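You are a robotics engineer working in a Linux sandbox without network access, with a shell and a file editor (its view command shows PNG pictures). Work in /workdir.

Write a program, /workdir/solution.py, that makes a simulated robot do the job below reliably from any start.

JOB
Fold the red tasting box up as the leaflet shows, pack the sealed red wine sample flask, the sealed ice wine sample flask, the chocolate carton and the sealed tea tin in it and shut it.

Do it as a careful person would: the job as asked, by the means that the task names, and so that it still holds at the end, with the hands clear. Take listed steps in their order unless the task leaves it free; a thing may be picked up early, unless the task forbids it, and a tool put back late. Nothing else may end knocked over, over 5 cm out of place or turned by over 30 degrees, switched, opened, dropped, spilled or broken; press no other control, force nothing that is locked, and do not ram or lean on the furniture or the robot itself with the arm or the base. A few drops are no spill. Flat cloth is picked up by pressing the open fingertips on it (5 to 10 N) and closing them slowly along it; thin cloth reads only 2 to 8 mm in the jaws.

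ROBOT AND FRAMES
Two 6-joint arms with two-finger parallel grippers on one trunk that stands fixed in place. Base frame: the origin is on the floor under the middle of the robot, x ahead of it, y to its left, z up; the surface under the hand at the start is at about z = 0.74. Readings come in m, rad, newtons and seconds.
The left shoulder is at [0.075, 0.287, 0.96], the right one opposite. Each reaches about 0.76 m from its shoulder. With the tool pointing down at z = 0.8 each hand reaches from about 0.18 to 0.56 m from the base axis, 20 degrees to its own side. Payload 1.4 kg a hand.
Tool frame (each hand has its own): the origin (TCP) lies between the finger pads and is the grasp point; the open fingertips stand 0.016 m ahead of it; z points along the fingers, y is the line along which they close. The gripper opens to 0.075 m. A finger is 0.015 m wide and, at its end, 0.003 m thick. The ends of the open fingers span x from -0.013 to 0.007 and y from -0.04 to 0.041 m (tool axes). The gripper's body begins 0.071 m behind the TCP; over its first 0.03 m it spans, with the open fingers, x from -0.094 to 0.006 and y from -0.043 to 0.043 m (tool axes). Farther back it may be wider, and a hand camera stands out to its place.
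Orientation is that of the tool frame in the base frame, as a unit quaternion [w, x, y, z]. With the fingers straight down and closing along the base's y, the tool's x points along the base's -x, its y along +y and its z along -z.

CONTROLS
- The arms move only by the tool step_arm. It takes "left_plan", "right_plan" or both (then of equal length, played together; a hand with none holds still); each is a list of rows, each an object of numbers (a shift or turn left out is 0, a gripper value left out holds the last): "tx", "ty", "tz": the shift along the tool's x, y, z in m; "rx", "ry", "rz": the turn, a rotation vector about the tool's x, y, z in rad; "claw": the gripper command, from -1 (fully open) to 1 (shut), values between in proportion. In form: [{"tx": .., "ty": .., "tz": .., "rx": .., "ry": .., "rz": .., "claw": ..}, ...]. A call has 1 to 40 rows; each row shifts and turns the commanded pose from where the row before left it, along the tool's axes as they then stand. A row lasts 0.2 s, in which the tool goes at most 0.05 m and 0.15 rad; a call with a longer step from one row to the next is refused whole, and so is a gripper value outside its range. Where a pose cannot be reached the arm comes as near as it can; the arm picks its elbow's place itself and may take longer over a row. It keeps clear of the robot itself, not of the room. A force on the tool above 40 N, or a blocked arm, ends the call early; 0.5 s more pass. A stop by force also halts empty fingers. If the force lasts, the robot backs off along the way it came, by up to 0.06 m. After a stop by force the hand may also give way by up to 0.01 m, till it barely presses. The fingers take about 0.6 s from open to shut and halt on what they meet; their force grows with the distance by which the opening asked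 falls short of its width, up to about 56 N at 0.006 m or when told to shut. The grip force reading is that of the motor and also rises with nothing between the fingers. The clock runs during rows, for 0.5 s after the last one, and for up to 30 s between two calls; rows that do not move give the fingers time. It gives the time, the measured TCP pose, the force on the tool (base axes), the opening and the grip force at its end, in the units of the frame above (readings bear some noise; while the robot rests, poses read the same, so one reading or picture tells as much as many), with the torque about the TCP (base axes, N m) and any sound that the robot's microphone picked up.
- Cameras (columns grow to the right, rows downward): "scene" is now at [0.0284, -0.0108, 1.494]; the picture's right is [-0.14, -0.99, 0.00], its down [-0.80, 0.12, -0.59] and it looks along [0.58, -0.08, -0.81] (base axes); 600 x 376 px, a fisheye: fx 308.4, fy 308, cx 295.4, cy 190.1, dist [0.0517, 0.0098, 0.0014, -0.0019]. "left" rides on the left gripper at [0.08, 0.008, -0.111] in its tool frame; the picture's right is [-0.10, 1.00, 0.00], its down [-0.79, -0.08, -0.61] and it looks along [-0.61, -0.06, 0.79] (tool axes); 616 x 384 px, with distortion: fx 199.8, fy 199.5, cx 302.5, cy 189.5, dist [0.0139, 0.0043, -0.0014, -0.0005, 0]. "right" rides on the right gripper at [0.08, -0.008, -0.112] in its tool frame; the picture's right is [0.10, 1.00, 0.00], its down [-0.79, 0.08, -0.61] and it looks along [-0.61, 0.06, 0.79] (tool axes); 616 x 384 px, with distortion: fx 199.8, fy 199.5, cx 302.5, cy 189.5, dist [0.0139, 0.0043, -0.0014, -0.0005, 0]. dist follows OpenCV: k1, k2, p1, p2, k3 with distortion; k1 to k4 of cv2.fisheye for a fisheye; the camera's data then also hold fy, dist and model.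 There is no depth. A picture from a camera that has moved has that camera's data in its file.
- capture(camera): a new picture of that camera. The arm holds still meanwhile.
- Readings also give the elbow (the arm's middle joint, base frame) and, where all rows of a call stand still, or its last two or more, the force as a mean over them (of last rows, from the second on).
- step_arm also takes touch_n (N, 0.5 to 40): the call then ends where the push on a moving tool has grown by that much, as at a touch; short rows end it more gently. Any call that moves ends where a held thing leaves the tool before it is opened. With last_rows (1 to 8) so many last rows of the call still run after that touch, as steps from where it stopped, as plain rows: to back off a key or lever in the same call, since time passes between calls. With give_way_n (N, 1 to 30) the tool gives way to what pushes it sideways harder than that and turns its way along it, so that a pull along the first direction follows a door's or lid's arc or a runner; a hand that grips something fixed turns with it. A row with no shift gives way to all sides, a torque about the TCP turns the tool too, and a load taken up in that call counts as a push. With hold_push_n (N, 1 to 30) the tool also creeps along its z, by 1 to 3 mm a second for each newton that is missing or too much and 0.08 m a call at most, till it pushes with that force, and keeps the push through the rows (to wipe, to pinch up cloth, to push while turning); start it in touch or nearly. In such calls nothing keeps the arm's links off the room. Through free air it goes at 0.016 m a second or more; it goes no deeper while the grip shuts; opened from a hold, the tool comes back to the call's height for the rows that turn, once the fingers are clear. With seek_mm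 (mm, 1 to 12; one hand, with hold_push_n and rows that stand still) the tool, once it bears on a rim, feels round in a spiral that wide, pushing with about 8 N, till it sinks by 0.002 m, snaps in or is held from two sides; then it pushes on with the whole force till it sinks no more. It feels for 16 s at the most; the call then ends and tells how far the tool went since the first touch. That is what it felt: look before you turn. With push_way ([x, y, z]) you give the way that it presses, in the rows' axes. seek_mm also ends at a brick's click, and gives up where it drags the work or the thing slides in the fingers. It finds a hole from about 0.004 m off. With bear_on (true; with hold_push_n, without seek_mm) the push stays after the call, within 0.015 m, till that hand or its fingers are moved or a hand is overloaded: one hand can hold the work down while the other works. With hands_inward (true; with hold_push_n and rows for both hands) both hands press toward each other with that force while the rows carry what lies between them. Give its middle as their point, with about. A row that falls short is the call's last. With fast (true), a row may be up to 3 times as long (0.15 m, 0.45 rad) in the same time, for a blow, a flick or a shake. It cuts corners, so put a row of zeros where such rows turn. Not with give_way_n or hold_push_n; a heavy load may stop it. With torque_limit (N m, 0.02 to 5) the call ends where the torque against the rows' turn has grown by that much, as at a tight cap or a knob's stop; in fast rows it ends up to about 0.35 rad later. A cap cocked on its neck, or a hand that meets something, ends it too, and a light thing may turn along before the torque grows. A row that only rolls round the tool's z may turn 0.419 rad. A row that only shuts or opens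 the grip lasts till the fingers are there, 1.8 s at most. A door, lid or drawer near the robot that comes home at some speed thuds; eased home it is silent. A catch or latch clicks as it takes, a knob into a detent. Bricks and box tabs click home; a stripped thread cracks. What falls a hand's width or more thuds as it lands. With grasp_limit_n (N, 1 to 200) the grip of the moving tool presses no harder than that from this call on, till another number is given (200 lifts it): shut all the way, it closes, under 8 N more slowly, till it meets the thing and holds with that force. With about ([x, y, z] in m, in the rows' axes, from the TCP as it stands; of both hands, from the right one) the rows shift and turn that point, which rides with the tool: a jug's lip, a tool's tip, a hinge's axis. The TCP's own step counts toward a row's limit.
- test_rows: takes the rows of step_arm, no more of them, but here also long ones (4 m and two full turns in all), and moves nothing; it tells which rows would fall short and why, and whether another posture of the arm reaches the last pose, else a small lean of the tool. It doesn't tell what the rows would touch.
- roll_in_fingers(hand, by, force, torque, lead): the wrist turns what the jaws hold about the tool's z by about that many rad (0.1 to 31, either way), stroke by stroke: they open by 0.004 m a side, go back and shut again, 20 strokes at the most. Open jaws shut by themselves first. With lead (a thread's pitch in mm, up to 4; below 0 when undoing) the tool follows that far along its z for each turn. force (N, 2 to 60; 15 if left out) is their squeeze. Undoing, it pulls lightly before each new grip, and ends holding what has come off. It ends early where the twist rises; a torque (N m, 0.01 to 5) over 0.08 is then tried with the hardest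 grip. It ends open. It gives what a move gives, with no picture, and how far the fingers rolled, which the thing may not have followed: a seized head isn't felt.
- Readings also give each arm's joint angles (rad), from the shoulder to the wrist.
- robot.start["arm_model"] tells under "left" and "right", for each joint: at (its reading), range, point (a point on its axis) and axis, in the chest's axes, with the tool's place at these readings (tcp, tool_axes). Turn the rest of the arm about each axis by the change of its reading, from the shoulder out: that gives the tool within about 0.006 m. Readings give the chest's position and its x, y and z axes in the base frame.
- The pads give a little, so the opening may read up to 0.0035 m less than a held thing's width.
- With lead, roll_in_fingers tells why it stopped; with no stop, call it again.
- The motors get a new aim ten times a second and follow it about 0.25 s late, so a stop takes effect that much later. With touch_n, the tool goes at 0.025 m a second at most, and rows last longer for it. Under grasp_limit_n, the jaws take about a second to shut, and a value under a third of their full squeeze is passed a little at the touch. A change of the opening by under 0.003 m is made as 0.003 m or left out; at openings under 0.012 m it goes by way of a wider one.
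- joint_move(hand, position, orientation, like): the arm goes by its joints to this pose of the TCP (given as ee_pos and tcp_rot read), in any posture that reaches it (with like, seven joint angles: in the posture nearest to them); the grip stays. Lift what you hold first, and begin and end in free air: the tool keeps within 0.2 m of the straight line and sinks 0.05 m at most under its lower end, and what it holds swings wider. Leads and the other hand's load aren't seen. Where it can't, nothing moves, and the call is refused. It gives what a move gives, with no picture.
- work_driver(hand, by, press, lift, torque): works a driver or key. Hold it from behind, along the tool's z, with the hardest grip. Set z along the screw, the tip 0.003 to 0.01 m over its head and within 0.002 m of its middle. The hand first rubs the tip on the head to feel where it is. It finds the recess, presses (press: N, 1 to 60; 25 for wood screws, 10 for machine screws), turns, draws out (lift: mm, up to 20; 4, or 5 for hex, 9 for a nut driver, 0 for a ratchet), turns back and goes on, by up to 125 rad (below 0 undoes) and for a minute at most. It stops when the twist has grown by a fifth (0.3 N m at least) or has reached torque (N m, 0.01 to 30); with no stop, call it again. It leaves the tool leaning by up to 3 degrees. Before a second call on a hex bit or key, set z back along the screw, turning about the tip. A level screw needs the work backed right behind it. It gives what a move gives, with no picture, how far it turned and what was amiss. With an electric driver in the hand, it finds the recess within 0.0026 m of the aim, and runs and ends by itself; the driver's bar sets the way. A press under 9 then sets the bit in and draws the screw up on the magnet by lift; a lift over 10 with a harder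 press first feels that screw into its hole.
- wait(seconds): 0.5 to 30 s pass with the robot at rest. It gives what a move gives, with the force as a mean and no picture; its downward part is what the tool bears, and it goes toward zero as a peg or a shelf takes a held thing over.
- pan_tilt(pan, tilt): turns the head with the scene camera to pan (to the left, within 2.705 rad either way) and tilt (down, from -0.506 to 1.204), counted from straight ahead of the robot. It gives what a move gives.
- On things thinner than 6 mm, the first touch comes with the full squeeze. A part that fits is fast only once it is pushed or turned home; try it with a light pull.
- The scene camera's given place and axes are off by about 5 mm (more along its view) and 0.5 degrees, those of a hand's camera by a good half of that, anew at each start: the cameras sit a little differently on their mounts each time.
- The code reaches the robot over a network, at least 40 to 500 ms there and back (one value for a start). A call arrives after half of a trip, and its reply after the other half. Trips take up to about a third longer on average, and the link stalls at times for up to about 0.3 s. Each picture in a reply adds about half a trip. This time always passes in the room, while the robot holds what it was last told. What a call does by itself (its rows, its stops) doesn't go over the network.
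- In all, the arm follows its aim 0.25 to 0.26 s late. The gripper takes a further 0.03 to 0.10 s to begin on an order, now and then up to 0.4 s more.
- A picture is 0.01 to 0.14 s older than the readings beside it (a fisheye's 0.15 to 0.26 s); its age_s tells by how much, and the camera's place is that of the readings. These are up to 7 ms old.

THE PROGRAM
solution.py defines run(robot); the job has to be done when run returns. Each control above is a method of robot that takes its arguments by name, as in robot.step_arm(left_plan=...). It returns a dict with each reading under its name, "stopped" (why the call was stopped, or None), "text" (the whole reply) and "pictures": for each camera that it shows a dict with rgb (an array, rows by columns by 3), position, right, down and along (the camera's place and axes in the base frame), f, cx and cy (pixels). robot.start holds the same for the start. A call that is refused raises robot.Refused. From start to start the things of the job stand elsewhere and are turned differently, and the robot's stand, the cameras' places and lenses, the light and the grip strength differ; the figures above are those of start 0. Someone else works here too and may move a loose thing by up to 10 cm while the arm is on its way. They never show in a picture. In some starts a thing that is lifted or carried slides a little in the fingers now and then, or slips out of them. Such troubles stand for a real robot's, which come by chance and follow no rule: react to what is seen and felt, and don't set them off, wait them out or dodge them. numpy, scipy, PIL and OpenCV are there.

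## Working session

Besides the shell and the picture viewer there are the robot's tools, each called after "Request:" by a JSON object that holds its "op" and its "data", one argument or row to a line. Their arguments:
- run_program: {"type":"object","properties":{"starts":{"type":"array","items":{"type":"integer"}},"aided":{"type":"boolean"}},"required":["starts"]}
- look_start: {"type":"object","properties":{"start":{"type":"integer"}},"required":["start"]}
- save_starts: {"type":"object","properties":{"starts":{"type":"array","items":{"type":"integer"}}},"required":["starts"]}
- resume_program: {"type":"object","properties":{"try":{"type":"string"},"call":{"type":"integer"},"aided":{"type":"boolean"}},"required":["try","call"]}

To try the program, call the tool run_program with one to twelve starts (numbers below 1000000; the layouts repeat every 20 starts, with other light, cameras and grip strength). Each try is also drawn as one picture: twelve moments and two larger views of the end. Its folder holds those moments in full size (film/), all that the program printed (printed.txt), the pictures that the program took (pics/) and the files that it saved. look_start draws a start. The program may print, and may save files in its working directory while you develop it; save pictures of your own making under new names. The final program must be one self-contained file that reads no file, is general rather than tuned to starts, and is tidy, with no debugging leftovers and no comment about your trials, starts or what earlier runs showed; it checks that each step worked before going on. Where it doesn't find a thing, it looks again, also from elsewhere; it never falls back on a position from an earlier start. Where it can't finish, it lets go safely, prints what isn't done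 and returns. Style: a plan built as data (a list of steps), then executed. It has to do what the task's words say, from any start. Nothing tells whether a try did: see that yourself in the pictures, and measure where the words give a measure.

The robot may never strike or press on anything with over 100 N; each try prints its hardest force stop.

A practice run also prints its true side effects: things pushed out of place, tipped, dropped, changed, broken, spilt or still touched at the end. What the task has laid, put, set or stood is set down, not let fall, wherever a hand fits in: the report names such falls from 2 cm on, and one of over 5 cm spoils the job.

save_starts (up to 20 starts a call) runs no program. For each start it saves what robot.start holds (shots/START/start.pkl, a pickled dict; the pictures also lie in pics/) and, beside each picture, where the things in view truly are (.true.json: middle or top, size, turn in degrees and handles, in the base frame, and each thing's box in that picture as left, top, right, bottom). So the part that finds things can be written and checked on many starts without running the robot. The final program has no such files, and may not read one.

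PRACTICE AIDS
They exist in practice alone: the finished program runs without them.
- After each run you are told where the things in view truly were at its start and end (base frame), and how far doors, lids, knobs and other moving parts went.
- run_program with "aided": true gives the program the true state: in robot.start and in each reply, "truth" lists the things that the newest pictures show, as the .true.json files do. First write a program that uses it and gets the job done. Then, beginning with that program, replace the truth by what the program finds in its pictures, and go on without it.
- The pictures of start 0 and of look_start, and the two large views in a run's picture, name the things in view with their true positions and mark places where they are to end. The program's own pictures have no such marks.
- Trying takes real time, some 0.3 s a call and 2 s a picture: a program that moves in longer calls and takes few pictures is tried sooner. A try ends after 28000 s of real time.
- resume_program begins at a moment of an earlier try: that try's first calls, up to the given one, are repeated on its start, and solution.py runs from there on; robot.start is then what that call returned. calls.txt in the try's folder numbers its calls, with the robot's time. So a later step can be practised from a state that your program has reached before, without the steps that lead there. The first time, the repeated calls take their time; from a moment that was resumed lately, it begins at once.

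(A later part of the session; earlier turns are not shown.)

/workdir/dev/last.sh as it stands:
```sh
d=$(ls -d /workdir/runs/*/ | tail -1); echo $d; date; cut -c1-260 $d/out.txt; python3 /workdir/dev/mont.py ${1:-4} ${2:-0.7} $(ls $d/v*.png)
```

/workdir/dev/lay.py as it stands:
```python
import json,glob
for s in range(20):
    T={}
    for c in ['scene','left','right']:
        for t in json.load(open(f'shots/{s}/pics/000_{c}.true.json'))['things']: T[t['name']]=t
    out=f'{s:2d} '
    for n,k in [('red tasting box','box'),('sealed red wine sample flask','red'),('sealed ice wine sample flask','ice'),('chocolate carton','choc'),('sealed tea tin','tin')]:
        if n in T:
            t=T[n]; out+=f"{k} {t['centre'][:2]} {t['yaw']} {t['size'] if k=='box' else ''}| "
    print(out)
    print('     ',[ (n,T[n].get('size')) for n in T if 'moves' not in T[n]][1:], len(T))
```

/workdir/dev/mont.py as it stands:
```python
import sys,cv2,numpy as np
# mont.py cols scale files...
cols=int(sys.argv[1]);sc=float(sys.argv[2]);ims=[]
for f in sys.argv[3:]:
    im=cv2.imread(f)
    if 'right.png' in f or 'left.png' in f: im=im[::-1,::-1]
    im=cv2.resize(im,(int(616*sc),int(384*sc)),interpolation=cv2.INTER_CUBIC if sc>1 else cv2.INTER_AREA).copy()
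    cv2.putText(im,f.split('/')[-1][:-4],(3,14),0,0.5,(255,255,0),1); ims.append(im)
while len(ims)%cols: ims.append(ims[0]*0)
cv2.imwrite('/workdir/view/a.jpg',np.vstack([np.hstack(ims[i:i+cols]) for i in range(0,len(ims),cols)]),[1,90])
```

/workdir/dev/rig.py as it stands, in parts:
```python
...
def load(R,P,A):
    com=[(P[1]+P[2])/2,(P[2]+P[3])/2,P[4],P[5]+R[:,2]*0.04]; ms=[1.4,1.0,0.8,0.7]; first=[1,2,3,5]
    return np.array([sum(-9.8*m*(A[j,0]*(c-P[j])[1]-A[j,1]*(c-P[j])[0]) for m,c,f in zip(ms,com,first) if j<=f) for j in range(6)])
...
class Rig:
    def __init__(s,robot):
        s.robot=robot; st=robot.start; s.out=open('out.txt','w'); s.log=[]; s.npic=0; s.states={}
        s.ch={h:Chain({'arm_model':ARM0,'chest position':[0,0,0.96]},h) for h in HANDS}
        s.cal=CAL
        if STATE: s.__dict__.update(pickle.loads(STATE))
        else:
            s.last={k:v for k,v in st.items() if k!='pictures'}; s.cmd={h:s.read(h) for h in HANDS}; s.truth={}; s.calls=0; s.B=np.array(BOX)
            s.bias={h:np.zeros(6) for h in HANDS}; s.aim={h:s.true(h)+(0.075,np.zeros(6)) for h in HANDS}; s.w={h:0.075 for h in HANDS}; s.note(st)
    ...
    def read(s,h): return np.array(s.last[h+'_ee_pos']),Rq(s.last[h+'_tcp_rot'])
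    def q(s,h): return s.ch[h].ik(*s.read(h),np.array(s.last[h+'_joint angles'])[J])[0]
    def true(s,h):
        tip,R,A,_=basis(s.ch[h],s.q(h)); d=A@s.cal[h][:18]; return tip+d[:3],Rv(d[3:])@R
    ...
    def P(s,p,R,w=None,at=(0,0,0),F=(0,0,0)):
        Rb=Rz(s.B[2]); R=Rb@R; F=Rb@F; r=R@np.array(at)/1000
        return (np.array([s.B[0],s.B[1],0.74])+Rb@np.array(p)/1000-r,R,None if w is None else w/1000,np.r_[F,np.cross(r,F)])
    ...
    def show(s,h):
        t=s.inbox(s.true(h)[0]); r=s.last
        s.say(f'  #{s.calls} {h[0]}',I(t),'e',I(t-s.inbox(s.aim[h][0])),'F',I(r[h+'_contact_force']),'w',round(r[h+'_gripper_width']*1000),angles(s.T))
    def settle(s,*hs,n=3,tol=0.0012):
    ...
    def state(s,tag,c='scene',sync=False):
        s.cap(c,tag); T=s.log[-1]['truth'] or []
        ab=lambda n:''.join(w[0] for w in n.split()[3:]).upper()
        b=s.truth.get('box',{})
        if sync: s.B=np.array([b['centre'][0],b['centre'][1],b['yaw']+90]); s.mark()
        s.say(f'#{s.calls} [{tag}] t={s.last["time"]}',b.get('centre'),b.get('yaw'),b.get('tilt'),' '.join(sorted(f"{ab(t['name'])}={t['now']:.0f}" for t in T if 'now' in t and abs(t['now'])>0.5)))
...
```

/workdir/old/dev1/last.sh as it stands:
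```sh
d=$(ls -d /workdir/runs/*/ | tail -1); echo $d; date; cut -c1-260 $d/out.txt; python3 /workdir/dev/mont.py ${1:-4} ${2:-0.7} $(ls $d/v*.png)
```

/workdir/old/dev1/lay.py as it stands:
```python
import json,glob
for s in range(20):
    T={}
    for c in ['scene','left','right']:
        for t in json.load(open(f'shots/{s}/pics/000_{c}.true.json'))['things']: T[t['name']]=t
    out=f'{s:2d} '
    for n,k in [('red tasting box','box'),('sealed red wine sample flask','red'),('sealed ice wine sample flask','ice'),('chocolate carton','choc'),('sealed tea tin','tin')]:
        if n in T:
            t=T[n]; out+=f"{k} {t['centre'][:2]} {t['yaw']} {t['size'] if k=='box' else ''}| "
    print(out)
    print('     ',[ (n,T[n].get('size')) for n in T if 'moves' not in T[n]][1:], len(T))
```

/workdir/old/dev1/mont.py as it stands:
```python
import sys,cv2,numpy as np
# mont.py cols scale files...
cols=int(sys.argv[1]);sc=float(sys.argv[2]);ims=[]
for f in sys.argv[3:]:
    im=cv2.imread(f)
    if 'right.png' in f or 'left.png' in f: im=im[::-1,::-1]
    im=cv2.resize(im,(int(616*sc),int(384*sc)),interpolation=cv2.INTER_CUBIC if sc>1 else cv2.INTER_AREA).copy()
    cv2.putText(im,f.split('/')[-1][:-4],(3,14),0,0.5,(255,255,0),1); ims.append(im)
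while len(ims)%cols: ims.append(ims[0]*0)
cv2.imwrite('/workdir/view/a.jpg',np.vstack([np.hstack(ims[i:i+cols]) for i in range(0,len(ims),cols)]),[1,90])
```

```bash
cd /workdir; python3 - <<'EOF'
import cv2,numpy as np,pickle,json,glob
a=cv2.imread('runs/012_start11/v02_ear_left.png')[::-1,::-1][150:384,280:480]
b=cv2.imread('runs/012_start11/v03_ear_left.png')[::-1,::-1][130:364,270:470]
cv2.imwrite('view/a.jpg',cv2.resize(np.hstack([a,b]),None,fx=3,fy=3,interpolation=cv2.INTER_CUBIC),[1,95])
print([ [t['centre'][2] for t in (lambda j:j if isinstance(j,list) else j.get('things',j))(json.load(open(glob.glob(f'shots/{n}/pics/*scene*.true.json')[0]))) if t['name']=='red tasting box'] for n in range(20)])
st=pickle.load(open('shots/11/start.pkl','rb')); print({k:(v if k!='rgb' else v.shape) for k,v in st['pictures']['left'].items()})
EOF
```

```text
[[0.741], [0.741], [0.741], [0.741], [0.741], [0.741], [0.741], [0.741], [0.741], [0.741], [0.741], [0.741], [0.741], [0.741], [0.741], [0.741], [0.741], [0.741], [0.741], [0.741]]
{'position': array([0.2266, 0.1398, 1.0954]), 'right': array([0.0977, 0.9952, 0.0027]), 'down': array([ 0.7938, -0.0796,  0.6029]), 'along': array([ 0.6004, -0.0567, -0.7977]), 'f': 199.8, 'cx': 302.5, 'cy': 189.5, 'fy': 199.5, 'dist': array([ 0.0139,  0.0043, -0.0014, -0.0005,  0.    ]), 'model': 'radial', 'age_s': 0.025, 'rgb': (384, 616, 3)}
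```

View /workdir/view/a.jpg

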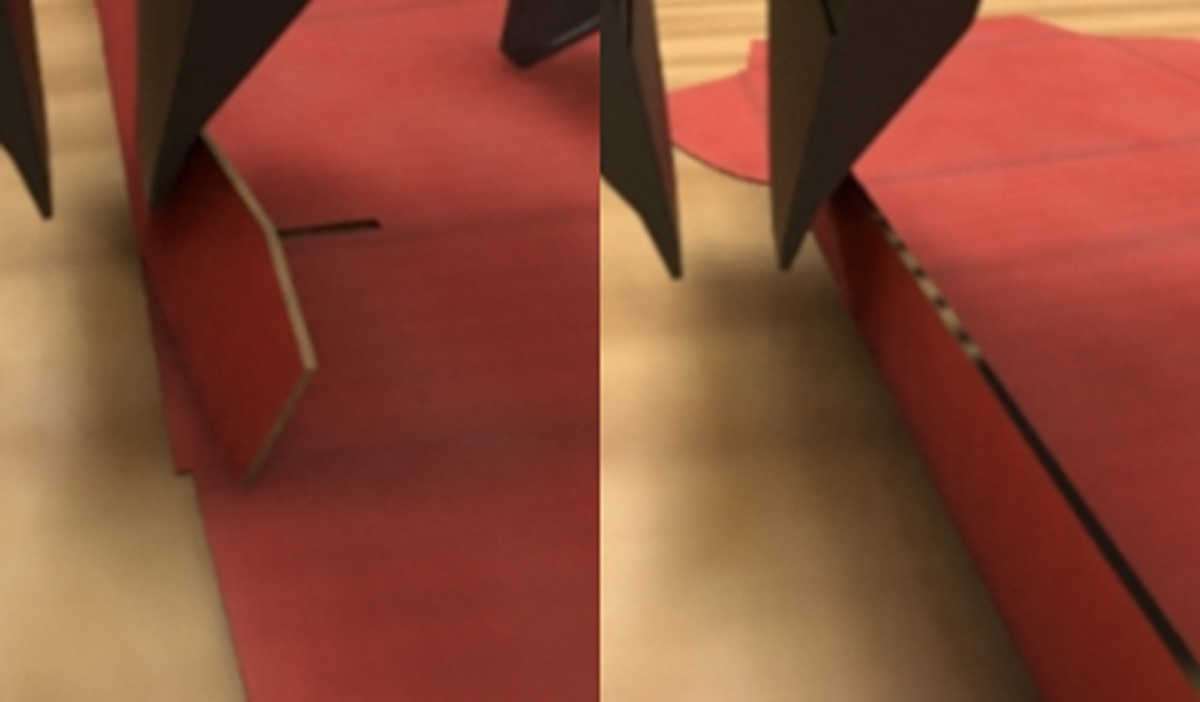

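```bash
mkdir -p /workdir/src; cd /workdir/src
cat > a_math.py <<'EOF'
"""Fold the red tasting box, pack the four samples in it and shut it.

Lengths are in mm, forces in N and angles in degrees, except for joint angles and rotation vectors (rad).
The box frame has its origin on the table under the middle of the box's floor, u toward the lid, v to the left.
"""
from collections import namedtuple

import cv2
import numpy as np
from scipy.spatial.distance import cdist
from scipy.spatial.transform import Rotation

HANDS = ('left', 'right')
SIGN = {'left': 1, 'right': -1}
OTHER = {'left': 'right', 'right': 'left'}
TABLE = 740.0
U, V, UP = np.eye(3)
MIRROR = np.diag([1.0, -1.0, 1.0])


class Failed(Exception):
    """A step that cannot be done."""


class OutOfReach(Failed):
    """A path that the arms cannot follow."""


def vec(*values):
    return np.array(values, float)


def norm(a):
    return float(np.linalg.norm(a))


def cos(degrees):
    return np.cos(np.radians(degrees))


def sin(degrees):
    return np.sin(np.radians(degrees))


def bearing(x, y):
    return np.degrees(np.arctan2(y, x))


def matrix(rotvec):
    return cv2.Rodrigues(np.array(rotvec, float))[0]


def rotvec(R):
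    return Rotation.from_matrix(R).as_rotvec()


def turn(axis, degrees):
    return matrix(np.radians(degrees) * np.asarray(axis))


def down(yaw=0, pitch=0, roll=0):
    """Tool axes. At zero the fingers point down, with the camera toward the robot; a negative pitch leans the
    hand toward its camera, a negative roll to the camera's left."""
    return turn(UP, yaw) @ turn(V, pitch) @ turn(U, roll) @ np.diag([-1.0, 1.0, -1.0])


def mirrored(hand, a):
    """A point or tool axes, given for the left hand, for this hand."""
    a = np.array(a, float)
    if hand == 'left':
        return a
    return MIRROR @ a @ MIRROR if a.ndim == 2 else MIRROR @ a


EOF
cat > b_arm.py <<'EOF'
# ---------------------------------------------------------------- the arms

JOINTS = [0, 1, 3, 4, 5, 6]
TIP = 16.0
OPEN = 75.0
STIFFNESS = 1000 * vec(75, 70, 75, 12, 11, 10)
# Spread of the errors of an arm: joint zeros, base shift and turn, sag, backlash, camera shift and turn.
ARM_SPREAD = np.repeat([0.02, 0.05, 6, 0.015, 0.003, 0.01, 0.005, 2, 0.004], [3, 3, 3, 3, 2, 2, 2, 3, 3])


def finger_balls():
    balls = []
    for back, radius in ((3, 2), (9, 2.5), (16, 3.2), (24, 4.4), (33, 6), (44, 9), (56, 12.5), (68, 14)):
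        width = 12.5 + 0.85 * back + 1.4 * max(0, back - 50)
        for x in np.linspace(6 - radius, 6 - width + radius, int(width / (1.6 * radius + 1)) + 1):
            balls.append((x, radius, -back, radius))
    return np.array(balls)


FINGER = finger_balls()
PALM = np.array([(x, y, -91, 14) for x in (-6, -31, -57, -82) for y in (-34, -11, 11, 34)]
                + [(-44, 0, -back, 30) for back in (120, 145, 170, 190)] + [(-82, 0, -115, 18)]
                + [(x, 0, -134, 7) for x in range(-10, 80, 12)] + [(88, 0, -135, 20)], float)


def clearance(a, b):
    """The gap between two sets of balls."""
    return (cdist(a[:, :3], b[:, :3]) - a[:, 3:] - b[:, 3]).min()


class Arm:
    """Kinematics of one arm, up to the point between its fingertips."""

    def __init__(self, model, chest):
        self.zero = np.array(model['at'])[JOINTS]
        self.limits = np.array(model['range'])[JOINTS]
        self.points = 1000 * (np.array(model['point'])[JOINTS] + chest)
        axes = np.array(model['axis'])[JOINTS]
        self.axes = axes / np.linalg.norm(axes, axis=1)[:, None]
        self.tool = Rotation.from_matrix(np.array(model['tool_axes']).T).as_matrix()
        self.tip = 1000 * (np.array(model['tcp']) + chest) + TIP * self.tool[:, 2]

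    def pose(self, q):
        """The tip, the tool axes, and a point on and the direction of each joint's axis."""
        R, shift, points, axes = np.eye(3), np.zeros(3), [], []
        for point, axis, angle in zip(self.points, self.axes, q - self.zero):
            points.append(R @ point + shift)
            axes.append(R @ axis)
            step = matrix(axis * angle)
            shift = shift + R @ (point - step @ point)
            R = R @ step
        return R @ self.tip + shift, R @ self.tool, np.array(points), np.array(axes)

    def jacobian(self, q):
        tip, R, points, axes = self.pose(q)
        return tip, R, np.vstack([np.cross(axes, tip - points).T, axes.T])

    def solve(self, tip, R, q):
        """The joint angles near q for this pose, and by how much they miss it."""
        for _ in range(40):
            at, axes, J = self.jacobian(q)
            miss = np.r_[tip - at, 200 * rotvec(R @ axes.T)]
            if norm(miss) < 0.02:
                break
            J[3:] *= 200
            step = J.T @ np.linalg.solve(J @ J.T + 10 * np.eye(6), miss)
            q = q + step * min(1, 0.4 / np.abs(step).max())
        return q, norm(miss)

    def room(self, q):
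        """How far the joints are from their stops."""
        return min((q - self.limits[:, 0]).min(), (self.limits[:, 1] - q).min())

    def error_effects(self, q):
        """The pose as read, and the shift and turn at the tip that each error of ARM_SPREAD brings."""
        tip, R, points, axes = self.pose(q)
        J = np.vstack([np.cross(axes, tip - points).T, axes.T])
        load = np.zeros(6)
        for mass, middle, last in ((1.4, points[1:3].mean(0), 1), (1.0, points[2:4].mean(0), 2),
                                   (0.8, points[4], 3), (0.7, points[5] + 40 * R[:, 2], 5)):
            load[:last + 1] -= 0.0098 * mass * np.cross(axes, middle - points)[:last + 1, 2]
        eye, nil = np.eye(3), np.zeros((3, 3))
        base = np.block([[eye, np.cross(eye, tip - points[0]).T], [nil, eye]])
        mount = np.block([[R, np.cross(R.T, R @ vec(-80, 0, 127)).T], [nil, R]])
        return tip, R, np.hstack([J, base, (J * load)[:, 1:5], (J * np.tanh(load / 0.05))[:, 3:5], mount])

    def balls(self, q, width):
        """Balls (x, y, z, radius) that fill the fingers, the hand and the arm."""
        tip, R, points, axes = self.pose(q)
        finger = FINGER + [0, width / 2, 0, 0]
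        hand = np.vstack([finger, finger * [1, -1, 1, 1], PALM])
        hand[:, :3] = hand[:, :3] @ R.T + tip
        wrist = points[5] - 35.3 * R[:, 2]
        out = (points[4] - wrist) / norm(points[4] - wrist)
        elbow = points[2] + np.cross(points[3] - points[2], axes[2]) * 0.2
        links = [(wrist + out * d, 33) for d in (45, 75)] + [((wrist + points[3]) / 2 + out * 35, 30)]
        links += [(points[3] + axes[3] * d, 36) for d in (-15, 15)] + [(points[2], 55)]
        links += [(elbow + (points[3] - elbow) * t, 34) for t in np.linspace(0.1, 0.9, 7)]
        links += [(points[1] + (points[2] - points[1]) * t, 40) for t in np.linspace(0, 0.8, 6)]
        return np.vstack([hand, [np.r_[middle, radius] for middle, radius in links]])


EOF
cat > c_box.py <<'EOF'
# ---------------------------------------------------------------- the box

CARD = 1.6
# A panel of the flat blank: what it hangs on, a point of its crease, the way out from the crease, its outline
# (which begins and ends at that crease) and those sides of the outline where further panels hang on it.
Panel = namedtuple('Panel', 'parent hinge out outline creases')


def blank():
    def both(half):
        return half + [(u, -v) for u, v in half[::-1]]

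    panels = {
        'floor': (None, (0, 0), (1, 0), both([(-65, 106), (65, 106)]), (0, 1, 2)),
        'front wall': ('floor', (-65, 0), (-1, 0), both([(-65, 106), (-117, 106)]), (1,)),
        'wall top': ('front wall', (-117, 0), (-1, 0), both([(-117, 104), (-121, 104)]), (1,)),
        'inner wall': ('wall top', (-121, 0), (-1, 0), both([(-121, 103.6), (-171.5, 100.8), (-171.5, 76),
                                                             (-173.5, 75), (-173.5, 41), (-171.5, 40)]), ()),
        'back wall': ('floor', (65, 0), (1, 0), both([(65, 106), (117, 106)]), (1,)),
        'lid': ('back wall', (117, 0), (1, 0), both([(117, 102), (238.2, 102)]), (0, 1, 2)),
        'tuck': ('lid', (238.2, 0), (1, 0), both([(238.2, 98.1), (283.2, 86)]), ())}
    for side, s in SIGN.items():
        for name, parent, hinge, out, outline, creases in (
                ('side', 'floor', (0, 106), (0, 1), [(-62.5, 106), (-62.5, 157.2), (62.5, 157.2), (62.5, 106)], (0, 2)),
                ('front ear', side + ' side', (-62.5, 130), (-1, 0),
                 [(-62.5, 157.2), (-102, 156.2), (-121.7, 146.3), (-121.7, 108), (-62.5, 108)], ()),
                ('back ear', side + ' side', (62.5, 130), (1, 0),
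                 [(62.5, 157.2), (99.8, 156.1), (119.3, 146.1), (119.3, 108), (62.5, 108)], ()),
                ('wing', 'lid', (170, 102), (0, 1),
                 [(120.9, 102), (127.3, 118.2), (142.7, 132.1), (170.2, 147.1), (216.3, 147), (234.1, 102)], ())):
            panels[f'{side} {name}'] = (parent, vec(1, s) * hinge, vec(1, s) * out, vec(1, s) * outline, creases)
    return {name: Panel(parent, vec(*hinge, 0), vec(*out, 0), np.pad(np.array(outline, float), ((0, 0), (0, 1))), creases)
            for name, (parent, hinge, out, outline, creases) in panels.items()}


PANELS = blank()
CREASES = list(PANELS)[1:]


def placed(angles):
    """For each panel, the turn and shift that take it from the flat blank to its place in the box frame."""
    places = {'floor': (np.eye(3), UP * CARD / 2)}
    for name in CREASES:
        panel = PANELS[name]
        R, shift = places[panel.parent]
        fold = turn(np.cross(panel.out, UP), angles.get(name, 0))
        places[name] = (R @ fold, shift + R @ (panel.hinge - fold @ panel.hinge))
    return places


def lineage(name):
    """The creases between a panel and the floor."""
    return [name] + lineage(PANELS[name].parent) if name in CREASES else []


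def bounds(outline):
    """Outward normals and offsets of the sides of an outline's convex hull."""
    hull = cv2.convexHull(outline[:, :2].astype(np.float32))[:, 0].astype(float)
    along = np.roll(hull, -1, 0) - hull
    normals = np.c_[along[:, 1], -along[:, 0]] / np.linalg.norm(along, axis=1)[:, None]
    return normals, (hull * normals).sum(1)


BOUNDS = {name: bounds(panel.outline) for name, panel in PANELS.items()}


def beyond(name, points):
    """How far points, given as on the flat blank, lie outside a panel's outline."""
    normals, offsets = BOUNDS[name]
    return (points[:, :2] @ normals.T - offsets).max(1)


def rim_samples(spacing=4):
    """Points along the panels' outlines: panel, place, outward direction and whether the card is cut there."""
    samples = []
    for index, panel in enumerate(PANELS.values()):
        ends = np.roll(panel.outline, -1, 0)
        sense = np.sign(np.cross(panel.outline, ends)[:, 2].sum())
        for side, (a, b) in enumerate(zip(panel.outline, ends)):
            count = int(norm(b - a) / spacing - 0.5)
            cut = side not in panel.creases and side < len(ends) - 1
            samples += [(index, a + (b - a) * (k + 1) / (count + 1), sense * np.cross(b - a, UP) / norm(b - a), cut)
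                        for k in range(count)]
    return [np.array(column) for column in zip(*samples)]


def face_samples(spacing=14):
    """Points spread over the panels: panel and place."""
    grid = np.mgrid[-175:290:spacing, -154:160:spacing, 0:1].reshape(3, -1).T.astype(float)
    inside = [grid[beyond(name, grid) < 0] for name in PANELS]
    return np.repeat(np.arange(len(inside)), [len(part) for part in inside]), np.vstack(inside)


RIM_PANEL, RIM, RIM_OUT, RIM_CUT = rim_samples()
FACE_PANEL, FACE = face_samples()
MOVED_BY = np.array([[crease in lineage(name) for crease in CREASES] for name in PANELS])


def first_hit(places, eye, targets):
    """Where rays from the eye first meet the card, in parts of the way to their targets (infinite if never)."""
    first = np.full(len(targets), np.inf)
    for name, (R, shift) in places.items():
        start, rays = (eye - shift) @ R, (targets - eye) @ R
        part = -start[2] / np.where(np.abs(rays[:, 2]) < 1e-9, 1e-9, rays[:, 2])
        hit = (part > 0) & (beyond(name, start + part[:, None] * rays) < 0.5)
        first = np.where(hit, np.minimum(first, part), first)
    return first


EOF
cat > d_see.py <<'EOF'
# ---------------------------------------------------------------- seeing the box

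class View:
    """A picture with its camera's place and axes in the box frame."""

    def __init__(self, picture, eye, axes):
        self.picture, self.eye, self.axes = picture, eye, axes

    def project(self, points):
        lens, k = self.picture, self.picture['dist']
        x, y, z = np.moveaxis((points - self.eye) @ self.axes, -1, 0)
        if lens['model'] == 'fisheye':
            r = np.hypot(x, y) + 1e-9
            angle = np.arctan2(r, z)
            scale = angle * np.polyval([k[3], k[2], k[1], k[0], 1], angle ** 2) / r
            x, y = x * scale, y * scale
        else:
            z = np.maximum(z, 0.3 * np.hypot(x, y) + 1e-6)
            a, b = x / z, y / z
            r2 = a * a + b * b
            scale = np.polyval([k[4], k[1], k[0], 1], r2)
            x = a * scale + 2 * k[2] * a * b + k[3] * (r2 + 2 * a * a)
            y = b * scale + k[2] * (r2 + 2 * b * b) + 2 * k[3] * a * b
        return np.stack([lens['f'] * x + lens['cx'], lens['fy'] * y + lens['cy']], -1)

    def shows(self, points, balls):
        """Which points are in the picture and not behind the robot's balls."""
        height, width = self.picture['rgb'].shape[:2]
        pixels = self.project(points)
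        shown = (pixels > 4).all(-1) & (pixels < [width - 5, height - 5]).all(-1)
        rays = points - self.eye
        reach = np.linalg.norm(rays, axis=-1)
        for middle, radius in zip(balls[:, :3] - self.eye, 1.15 * balls[:, 3] + 2):
            along = rays @ middle / reach
            shown &= (middle @ middle - along ** 2 > radius ** 2) | (along < 0) | (middle @ middle < 45 ** 2)
        return shown


def sample(image, pixels):
    flat = np.clip(pixels, -10, 2000).astype(np.float32)
    return cv2.remap(image, flat[..., 0], flat[..., 1], cv2.INTER_LINEAR, borderMode=cv2.BORDER_REPLICATE)


def redness(rgb):
    """Grows with the share of red card in a pixel; wood, cut edges and the robot give next to none."""
    return np.maximum(rgb[..., 0] - 1.3 * rgb[..., 1], 0)


def is_card(rgb):
    red, green, blue = np.moveaxis(rgb, -1, 0)
    return (green < 0.56 * red) & (green - blue < 0.3 * (red - blue)) & (red > 35)


def find_edges(rgb, pixels, normals, against_card, radius):
    """Look along the normals for the end of the red card, or for its cut edge where more card lies behind it.
    Gives where one was found and how far out."""
    steps = np.arange(-radius - 2.5, radius + 2.6, 0.5)
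    colours = sample(rgb, pixels[:, None] + steps[:, None] * normals[:, None])
    red, card = redness(colours), is_card(colours)
    inner, outer = card[:, :-10], card[:, 10:]
    fall = red[:, 4:-6] - red[:, 6:-4]
    dip = np.minimum(red[:, 1:-9], red[:, 9:-1]) - red[:, 5:-5]
    strength = np.maximum(np.where(against_card[:, None], dip, fall), 0)
    score = strength * (inner & (outer == against_card[:, None])) / (red[:, :-10] + 20)
    rows, best = np.arange(len(pixels)), score.argmax(1)
    near = np.clip(best[:, None] + np.arange(-3, 4), 0, score.shape[1] - 1)
    weights = strength[rows[:, None], near] + 1e-6
    return score[rows, best] > 0.12, (steps[5:-5][near] * weights).sum(1) / weights.sum(1)


class Belief:
    """A Kalman filter over the errors of arms and cameras, the box's place and the angles of its creases."""

    ERRORS = {'left': slice(0, 24), 'right': slice(24, 48), 'scene': slice(48, 54)}
    JITTER, PLACE, ANGLES = slice(54, 60), slice(60, 63), slice(63, None)

    def __init__(self, arms):
        self.arms = arms
        spread = np.r_[ARM_SPREAD, ARM_SPREAD, [6] * 3, [0.01] * 3, np.ones(9), [0.3] * len(CREASES)]
        self.x, self.P = np.zeros(len(spread)), np.diag(spread ** 2)

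    def assume(self, part, value, spread):
        """Start anew on a part of the state."""
        index = np.atleast_1d(np.arange(len(self.x))[part])
        self.x[index] = value
        self.P[index, :] = self.P[:, index] = 0
        self.P[index, index] = np.square(spread)

    def expect(self, crease, angle, spread=5):
        self.assume(self.ANGLES.start + CREASES.index(crease), angle, spread)

    def loosen(self, shift):
        """The box may have slid by about this much."""
        self.assume(self.PLACE, self.x[self.PLACE].copy(), [shift, shift, shift / 2])

    @property
    def angles(self):
        return dict(zip(CREASES, self.x[self.ANGLES]))

    @property
    def box(self):
        """Origin and axes of the box frame."""
        x, y, yaw = self.x[self.PLACE]
        return vec(x, y, TABLE), turn(UP, yaw)

    def error(self, hand, q):
        """The pose as read, and the shift and turn from there to the true one."""
        tip, R, effects = self.arms[hand].error_effects(q)
        twist = effects[:, :18] @ self.x[self.ERRORS[hand]][:18]
        return tip, R, twist[:3], matrix(twist[3:])

    def tool(self, hand, q):
        """The true tip and tool axes."""
        tip, R, shift, twist = self.error(hand, q)
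        return tip + shift, twist @ R

    def balls(self, hand, q, width):
        tip, _, shift, twist = self.error(hand, q)
        balls = self.arms[hand].balls(q, width)
        balls[:, :3] = (balls[:, :3] - tip) @ twist.T + tip + shift
        return balls

    def joints(self, hand, tip, R, q):
        """The joint readings near q at which the tool truly has this pose, and by how much they miss it."""
        for _ in range(2):
            shift, twist = self.error(hand, q)[2:]
            q, miss = self.arms[hand].solve(tip - shift, twist.T @ R, q)
        return q, miss

    def in_box(self, points):
        """Points or balls of the base frame, in the box frame."""
        origin, axes = self.box
        points = np.array(points, float)
        points[..., :3] = (points[..., :3] - origin) @ axes
        return points

    def view(self, shot):
        """The shot as a View, and how its camera shifts and turns in the box frame with the state."""
        picture, camera = shot.picture, shot.camera
        eye = 1000 * np.array(picture['position'])
        pivot, _, effects = self.arms[camera].error_effects(shot.q[camera]) if camera in HANDS else (eye, 0, np.eye(6))
        H = np.zeros((6, len(self.x)))
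        H[:, self.ERRORS[camera]], H[:, self.JITTER] = effects, np.eye(6)
        twist = H @ self.x
        lever = matrix(twist[3:]) @ (eye - pivot)
        origin, axes = self.box
        eye = pivot + twist[:3] + lever - origin
        H[:3] += np.cross(H[3:].T, lever).T
        H[:, self.PLACE] = -np.c_[np.eye(6)[:, :2], np.radians(np.r_[np.cross(UP, eye), UP])]
        camera_axes = np.array([picture[k] for k in ('right', 'down', 'along')]).T
        view = View(picture, eye @ axes, axes.T @ matrix(twist[3:]) @ camera_axes)
        return view, np.vstack([axes.T @ H[:3], axes.T @ H[3:]])

    def match(self, shot, radius):
        """Compare the rims that should show with the picture. Gives their panels, which were found, how many
        pixels off, and how they move in the picture with the state."""
        view, H = self.view(shot)
        places = placed(self.angles)
        turns, shifts = (np.array(column)[RIM_PANEL] for column in zip(*places.values()))
        points, out = np.einsum('nij,nj->ni', turns, RIM) + shifts, np.einsum('nij,nj->ni', turns, RIM_OUT)
        face, reach = turns[:, :, 2], np.linalg.norm(points - view.eye, axis=1)
        rays = (points - view.eye) / reach[:, None]
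        facing = (rays * face).sum(1)
        across = np.cross(np.cross(face, out), rays) * np.sign(facing)[:, None]
        across /= np.linalg.norm(across, axis=1)[:, None] + 1e-9
        pixel = (reach / view.picture['f'])[:, None]
        behind = [np.isfinite(first_hit(places, view.eye, points + across * (1 + n * pixel))) for n in (2, 5)]
        edge_shows = RIM_CUT & (-(rays * out).sum(1) * CARD > 0.4 * pixel[:, 0])
        use = (first_hit(places, view.eye, points) > 1 - 2 / reach) & (np.abs(facing) * 45 > 4 * pixel[:, 0])
        use &= (behind[0] == behind[1]) & (~behind[0] | (edge_shows & (points[:, 2] > 8)))
        use[use] = view.shows(points[use], self.in_box(shot.balls(self)))
        if not use.any():
            return RIM_PANEL[use], use[use], np.zeros(0), np.zeros((0, len(self.x)))
        points = (points - face * (np.sign(facing) * ~behind[0] * CARD / 2)[:, None])[use]
        pixels = view.project(points)
        slopes = np.stack([view.project(points + 0.1 * axis) - pixels for axis in np.eye(3)], -1) / 0.1
        normals = np.einsum('nij,nj->ni', slopes, np.cross(face, out)[use]) @ [[0, 1], [-1, 0]]
        normals *= (np.sign(np.einsum('ni,nij,nj->n', normals, slopes, across[use]))
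                    / np.linalg.norm(normals, axis=1))[:, None]
        found, off = find_edges(shot.rgb, pixels, normals, behind[0][use], radius)
        gain = np.einsum('ni,nij->nj', normals, slopes)
        J = -np.c_[gain, np.cross(points - view.eye, gain)] @ H
        for k, name in enumerate(CREASES):
            R, shift = places[name]
            swing = np.cross(R @ np.cross(PANELS[name].out, UP), points - R @ PANELS[name].hinge - shift)
            J[:, self.ANGLES.start + k] = np.radians((gain * swing).sum(1)) * MOVED_BY[RIM_PANEL[use], k]
        return RIM_PANEL[use], found, off, J

    def fit(self, shot, radius):
        """Correct the state by a shot. Gives, for each panel, how many rim points should show and how many do."""
        self.assume(self.JITTER, 0, [0.5] * 3 + [0.003 if shot.camera in HANDS else 0.0005] * 3)
        before, prior = self.x.copy(), np.linalg.inv(self.P)
        while True:
            panels, found, off, J = self.match(shot, round(radius))
            step = np.zeros(len(before))
            for scale in (radius / 2, radius / 4, radius / 6, radius / 6):
                weighted = J.T * (found / (1 + ((off - J @ step) / scale) ** 2))
                information = prior + weighted @ J
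                step = np.linalg.solve(information, weighted @ off + prior @ (before - self.x))
            self.x = self.x + step
            if radius <= 3:
                break
            radius *= 0.65
        self.P = np.linalg.inv(information)
        agree = found & (np.abs(off - J @ step) < 1.3)
        return {name: (int((panels == k).sum()), int(agree[panels == k].sum())) for k, name in enumerate(PANELS)}

    def search(self, shot, span, turns):
        """Move the box to where it covers the most red and the least else, within span and over these turns."""
        view, cell = self.view(shot)[0], 4
        half = 420 // cell
        ticks = cell * np.arange(-half - span // cell, half + span // cell + 1)
        ground = np.stack(np.meshgrid(ticks, ticks, [0.0], indexing='ij'), -1)[:, :, 0]
        red = np.where(is_card(sample(shot.rgb, view.project(ground))), 1, -1)
        red = cv2.blur((red * view.shows(ground, self.in_box(shot.balls(self)))).astype(np.float32), (3, 3))
        axes, shifts = (np.array(column)[FACE_PANEL] for column in zip(*placed(self.angles).values()))
        best = (-np.inf,)
        for yaw in turns:
            rays = (np.einsum('nij,nj->ni', axes, FACE) + shifts) @ turn(UP, yaw).T - view.eye
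            cells = np.round((view.eye - rays * view.eye[2] / rays[:, 2:])[:, :2] / cell).astype(int) + half
            shape = np.zeros((2 * half + 1,) * 2, np.float32)
            shape[tuple(np.clip(cells, 0, 2 * half).T)] = 1
            _, score, _, (column, row) = cv2.minMaxLoc(cv2.matchTemplate(red, shape / shape.sum(), cv2.TM_CCORR))
            best = max(best, (score, row - span // cell, column - span // cell, yaw))
        self.x[self.PLACE] += self.box[1] @ vec(best[1] * cell, best[2] * cell, best[3])
        self.loosen(10)


class Shot:
    """A picture with the joint readings and grip widths of its moment."""

    def __init__(self, camera, picture, q, widths):
        self.camera, self.picture, self.q, self.widths = camera, picture, q, widths
        self.rgb = picture['rgb'].astype(np.float32)

    def balls(self, belief):
        return np.vstack([belief.balls(hand, self.q[hand], self.widths[hand]) for hand in HANDS])


EOF
cd /workdir; mkdir -p old; mv dev old/dev1; mkdir dev; cp old/dev1/{mont.py,lay.py,last.sh} dev/
cat > dev/lib.py <<'EOF'
import glob,pickle,sys,json,time,copy
for _f in sorted(glob.glob('/workdir/src/*.py')): exec(compile(open(_f).read(),_f,'exec'))
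np.set_printoptions(suppress=True,linewidth=200,precision=2)
def start(n): return pickle.load(open(f'/workdir/shots/{n}/start.pkl','rb'))
def truth(n):
    T={}
    for f in glob.glob(f'/workdir/shots/{n}/pics/*.true.json'):
        j=json.load(open(f))
        for t in (j if isinstance(j,list) else j.get('things',j)): T[t['name']]=t
    return T
def arms(st): return {h:Arm(st['arm_model'][h],np.array(st['chest position'])) for h in HANDS}
def mkshot(cam,pic,read): return Shot(cam,pic,{h:np.array(read[h+'_joint angles'])[JOINTS] for h in HANDS},{h:1000*read[h+'_gripper_width'] for h in HANDS})
def total(r): return tuple(np.sum(list(r.values()),0).tolist())
def draw(b,shot,z=2,text=''):
    im=cv2.resize(np.ascontiguousarray(shot.picture['rgb'][...,::-1]),None,fx=z,fy=z,interpolation=cv2.INTER_CUBIC); v=b.view(shot)[0]; pl=placed(b.angles)
    T,S=(np.array(c)[RIM_PANEL] for c in zip(*pl.values())); P=np.einsum('nij,nj->ni',T,RIM)+S
    ok=(first_hit(pl,v.eye,P)>1-2/np.linalg.norm(P-v.eye,axis=1))&v.shows(P,b.in_box(shot.balls(b)))
    for p in v.project(P[ok]): cv2.circle(im,tuple(int(round(a*16)) for a in (p+.5)*z-.5),10,(0,255,0),-1,cv2.LINE_AA,4)
    if shot.camera!='scene': im=np.ascontiguousarray(im[::-1,::-1])
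    cv2.putText(im,text,(4,16),0,0.5,(255,255,0),1); return im
def sheet(ims,cols,scale=1,name='/workdir/view/a.jpg'):
    H=max(i.shape[0] for i in ims); W=max(i.shape[1] for i in ims); ims=[np.pad(i,((0,H-i.shape[0]),(0,W-i.shape[1]),(0,0))) for i in ims]
    ims+=[ims[0]*0]*(-len(ims)%cols); S=np.vstack([np.hstack(ims[i:i+cols]) for i in range(0,len(ims),cols)])
    cv2.imwrite(name,cv2.resize(S,None,fx=scale,fy=scale,interpolation=cv2.INTER_AREA),[1,90])
EOF
cat > dev/t.py <<'EOF'
exec(open('/workdir/dev/lib.py').read())
for n in range(20):
    st=start(n); b=Belief(arms(st)); b.x[b.PLACE]=[380,0,0]; s=mkshot('scene',st['pictures']['scene'],st); t0=time.time()
    b.search(s,240,range(-180,180,3)); t1=time.time(); r=b.fit(s,8); T=truth(n)['red tasting box']; o=[total(r)]
    for h in HANDS: o.append(total(b.fit(mkshot(h,st['pictures'][h],st),28)))
    print(n,b.x[b.PLACE]-[*np.array(T['centre'][:2])*1000,T['yaw']+90],o,round(t1-t0,2),round(time.time()-t1,2))
L=pickle.load(open('/workdir/runs/005_start11/log.pkl','rb')); b=Belief(arms(start(11))); b.x[b.PLACE]=[380,0,0]
for i,l in enumerate(L[:33]):
    s=mkshot(l['cam'],l['pic'],l['read'])
    if i==0: b.search(s,240,range(-180,180,3))
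    h=l['cam']; p=b.in_box(b.tool(h,s.q[h])[0]) if i else 0
    r=b.fit(s,28 if i else 8); print(h[0],total(r),b.in_box(b.tool(h,s.q[h])[0])-p if i else '',b.x[b.JITTER][:3],end=' | ' if i%2 else '\n')
print(b.x[b.PLACE],b.x[b.ANGLES]); print(b.x[:24]/ARM_SPREAD); print(b.x[24:48]/ARM_SPREAD)
pickle.dump((b.x,b.P),open('/tmp/b11.pkl','wb'))
EOF
python3 dev/t.py
```

```text
0 [12.58  6.44 -0.88] [(282, 186), (284, 238), (244, 229)] 0.37 0.19
1 [-3.48 -4.49 -0.63] [(197, 197), (227, 226), (273, 13)] 0.36 0.19
2 [ 1.26 -0.85  0.16] [(181, 180), (270, 269), (289, 289)] 0.35 0.19
3 [-1.    4.75  0.15] [(300, 290), (281, 281), (241, 240)] 0.35 0.19
4 [-3.56  5.11 -0.12] [(171, 164), (281, 279), (284, 283)] 0.35 0.19
5 [-1.85 -0.36  0.51] [(208, 204), (235, 234), (240, 239)] 0.36 0.19
6 [ 8.87 -1.3  -0.65] [(216, 153), (239, 220), (283, 255)] 0.35 0.19
7 [1.27 1.03 0.32] [(227, 226), (287, 287), (295, 295)] 0.35 0.19
8 [-2.04  4.87 -0.5 ] [(192, 192), (296, 296), (294, 291)] 0.35 0.19
9 [-3.85 -0.67  0.09] [(293, 270), (273, 267), (291, 288)] 0.36 0.2
10 [ 4.83 -6.74 -0.16] [(273, 268), (279, 278), (269, 267)] 0.34 0.2
11 [ 4.53 -3.13 -1.58] [(243, 231), (295, 295), (278, 278)] 0.35 0.19
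12 [ 4.26  5.58 -0.03] [(338, 281), (209, 206), (304, 304)] 0.36 0.19
13 [ 1.78 -0.91  0.29] [(284, 283), (261, 261), (287, 283)] 0.36 0.19
14 [-8.32  1.4  -0.75] [(271, 262), (256, 249), (255, 252)] 0.35 0.19
15 [ 0.42  0.62 -0.36] [(336, 306), (172, 162), (284, 257)] 0.36 0.19
16 [ 8.72 -0.68  0.56] [(276, 210), (204, 201), (235, 235)] 0.36 0.19
17 [ 2.11 -0.21  0.42] [(324, 220), (199, 198), (206, 203)] 0.36 0.19
18 [ 1.28 -1.79  0.05] [(277, 269), (295, 293), (268, 257)] 0.36 0.19
19 [ 2.09 -4.05 -0.03] [(158, 158), (204, 204), (293, 291)] 0.36 0.19
s (341, 341)  [-0.    0.01  0.03]
l (318, 312) [ 4.07 -3.76  5.5 ] [-0.02 -0.   -0.01] | l (269, 263) [-2.39 -0.13 -0.67] [-0.12  0.09  0.01]
l (194, 194) [-0.22  0.75 -1.43] [-0.02 -0.01 -0.12] | l (143, 143) [-0.25  0.81  0.23] [-0.09  0.16  0.02]
l (214, 209) [-1.41 -0.24  0.53] [-0.37 -0.26 -0.09] | l (165, 163) [ 0.04 -0.01 -1.15] [ 0.24  0.09 -0.04]
l (169, 166) [-0.38 -0.05 -0.13] [-0.18  0.12 -0.13] | l (93, 90) [ 0.08 -0.2   0.04] [-0.04 -0.09  0.1 ]
l (162, 162) [ 0.69  0.77 -0.08] [0.3  0.46 0.27] | l (197, 194) [ 0.06 -0.   -0.01] [ 0.13 -0.25 -0.35]
l (215, 215) [ 0.07  0.11 -0.05] [0.43 0.38 0.22] | l (216, 212) [-0.29 -0.19 -0.37] [-0.28 -0.53 -0.2 ]
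l (115, 113) [-0.15  0.19  0.04] [-0.03  0.4   0.23] | l (221, 215) [-0.12  0.52 -0.13] [ 0.07  0.44 -0.1 ]
l (168, 167) [-0.02 -0.1  -0.07] [-0.16 -0.18  0.03] | l (207, 200) [-0.03 -0.   -0.04] [-0.12  0.05  0.05]
r (252, 250) [ 8.13 -5.    0.44] [0.02 0.01 0.  ] | r (220, 218) [-1.66  1.23  0.41] [-0.03  0.17 -0.01]
r (184, 184) [ 0.7  -1.17 -1.31] [ 0.05 -0.02 -0.06] | r (156, 156) [ 0.96 -2.83 -3.39] [ 0.32 -0.24 -0.09]
r (267, 262) [ 0.32  0.49 -1.17] [-0.53  0.24 -0.16] | r (154, 151) [-0.66 -0.13  0.33] [-0.29  0.06  0.04]
r (132, 132) [ 0.19  0.01 -0.11] [ 0.28 -0.05 -0.05] | r (212, 203) [0.14 0.3  0.59] [-0.17  0.32  0.09]
r (281, 277) [ 0.15 -0.18  0.22] [-0.01 -0.07  0.05] | r (142, 135) [ 0.06 -0.56 -0.33] [ 0.04 -0.67 -0.05]
r (245, 242) [ 0.01 -0.2   0.02] [ 0.3 -0.6 -0.1] | r (143, 141) [0.44 0.28 0.12] [ 0.87 -0.24  0.29]
r (211, 206) [ 0.36  0.27 -0.04] [-0.26  0.37 -0.07] | r (190, 178) [-0.17  0.07  0.02] [-0.4 -0.1 -0.1]
r (202, 194) [-0.41 -0.26 -0.23] [-0.31  0.07 -0.18] | r (247, 242) [-0.03  0.05  0.18] [-0.02  0.09  0.21]
[406.89  42.75  -0.35] [-0.   -0.01 -0.01 -0.02  0.19 -0.08 -0.04 -0.04  0.02 -0.06  0.11 -0.01 -0.14 -0.01]
[ 0.18 -0.27 -0.16 -1.33 -0.58  1.24 -0.96  0.51 -0.02  0.51 -0.93 -0.14  0.27  0.3   0.73 -0.38  0.41  0.47 -0.96  0.1   0.59  0.43 -0.6  -0.12]
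[-0.11 -0.26 -0.31  0.26  0.62 -0.22  0.68  0.39 -1.01  0.18 -1.29 -0.08  0.38  0.5   0.68  0.33  0.8   0.3   0.03 -0.16  0.36  0.28 -0.99  0.02]
```

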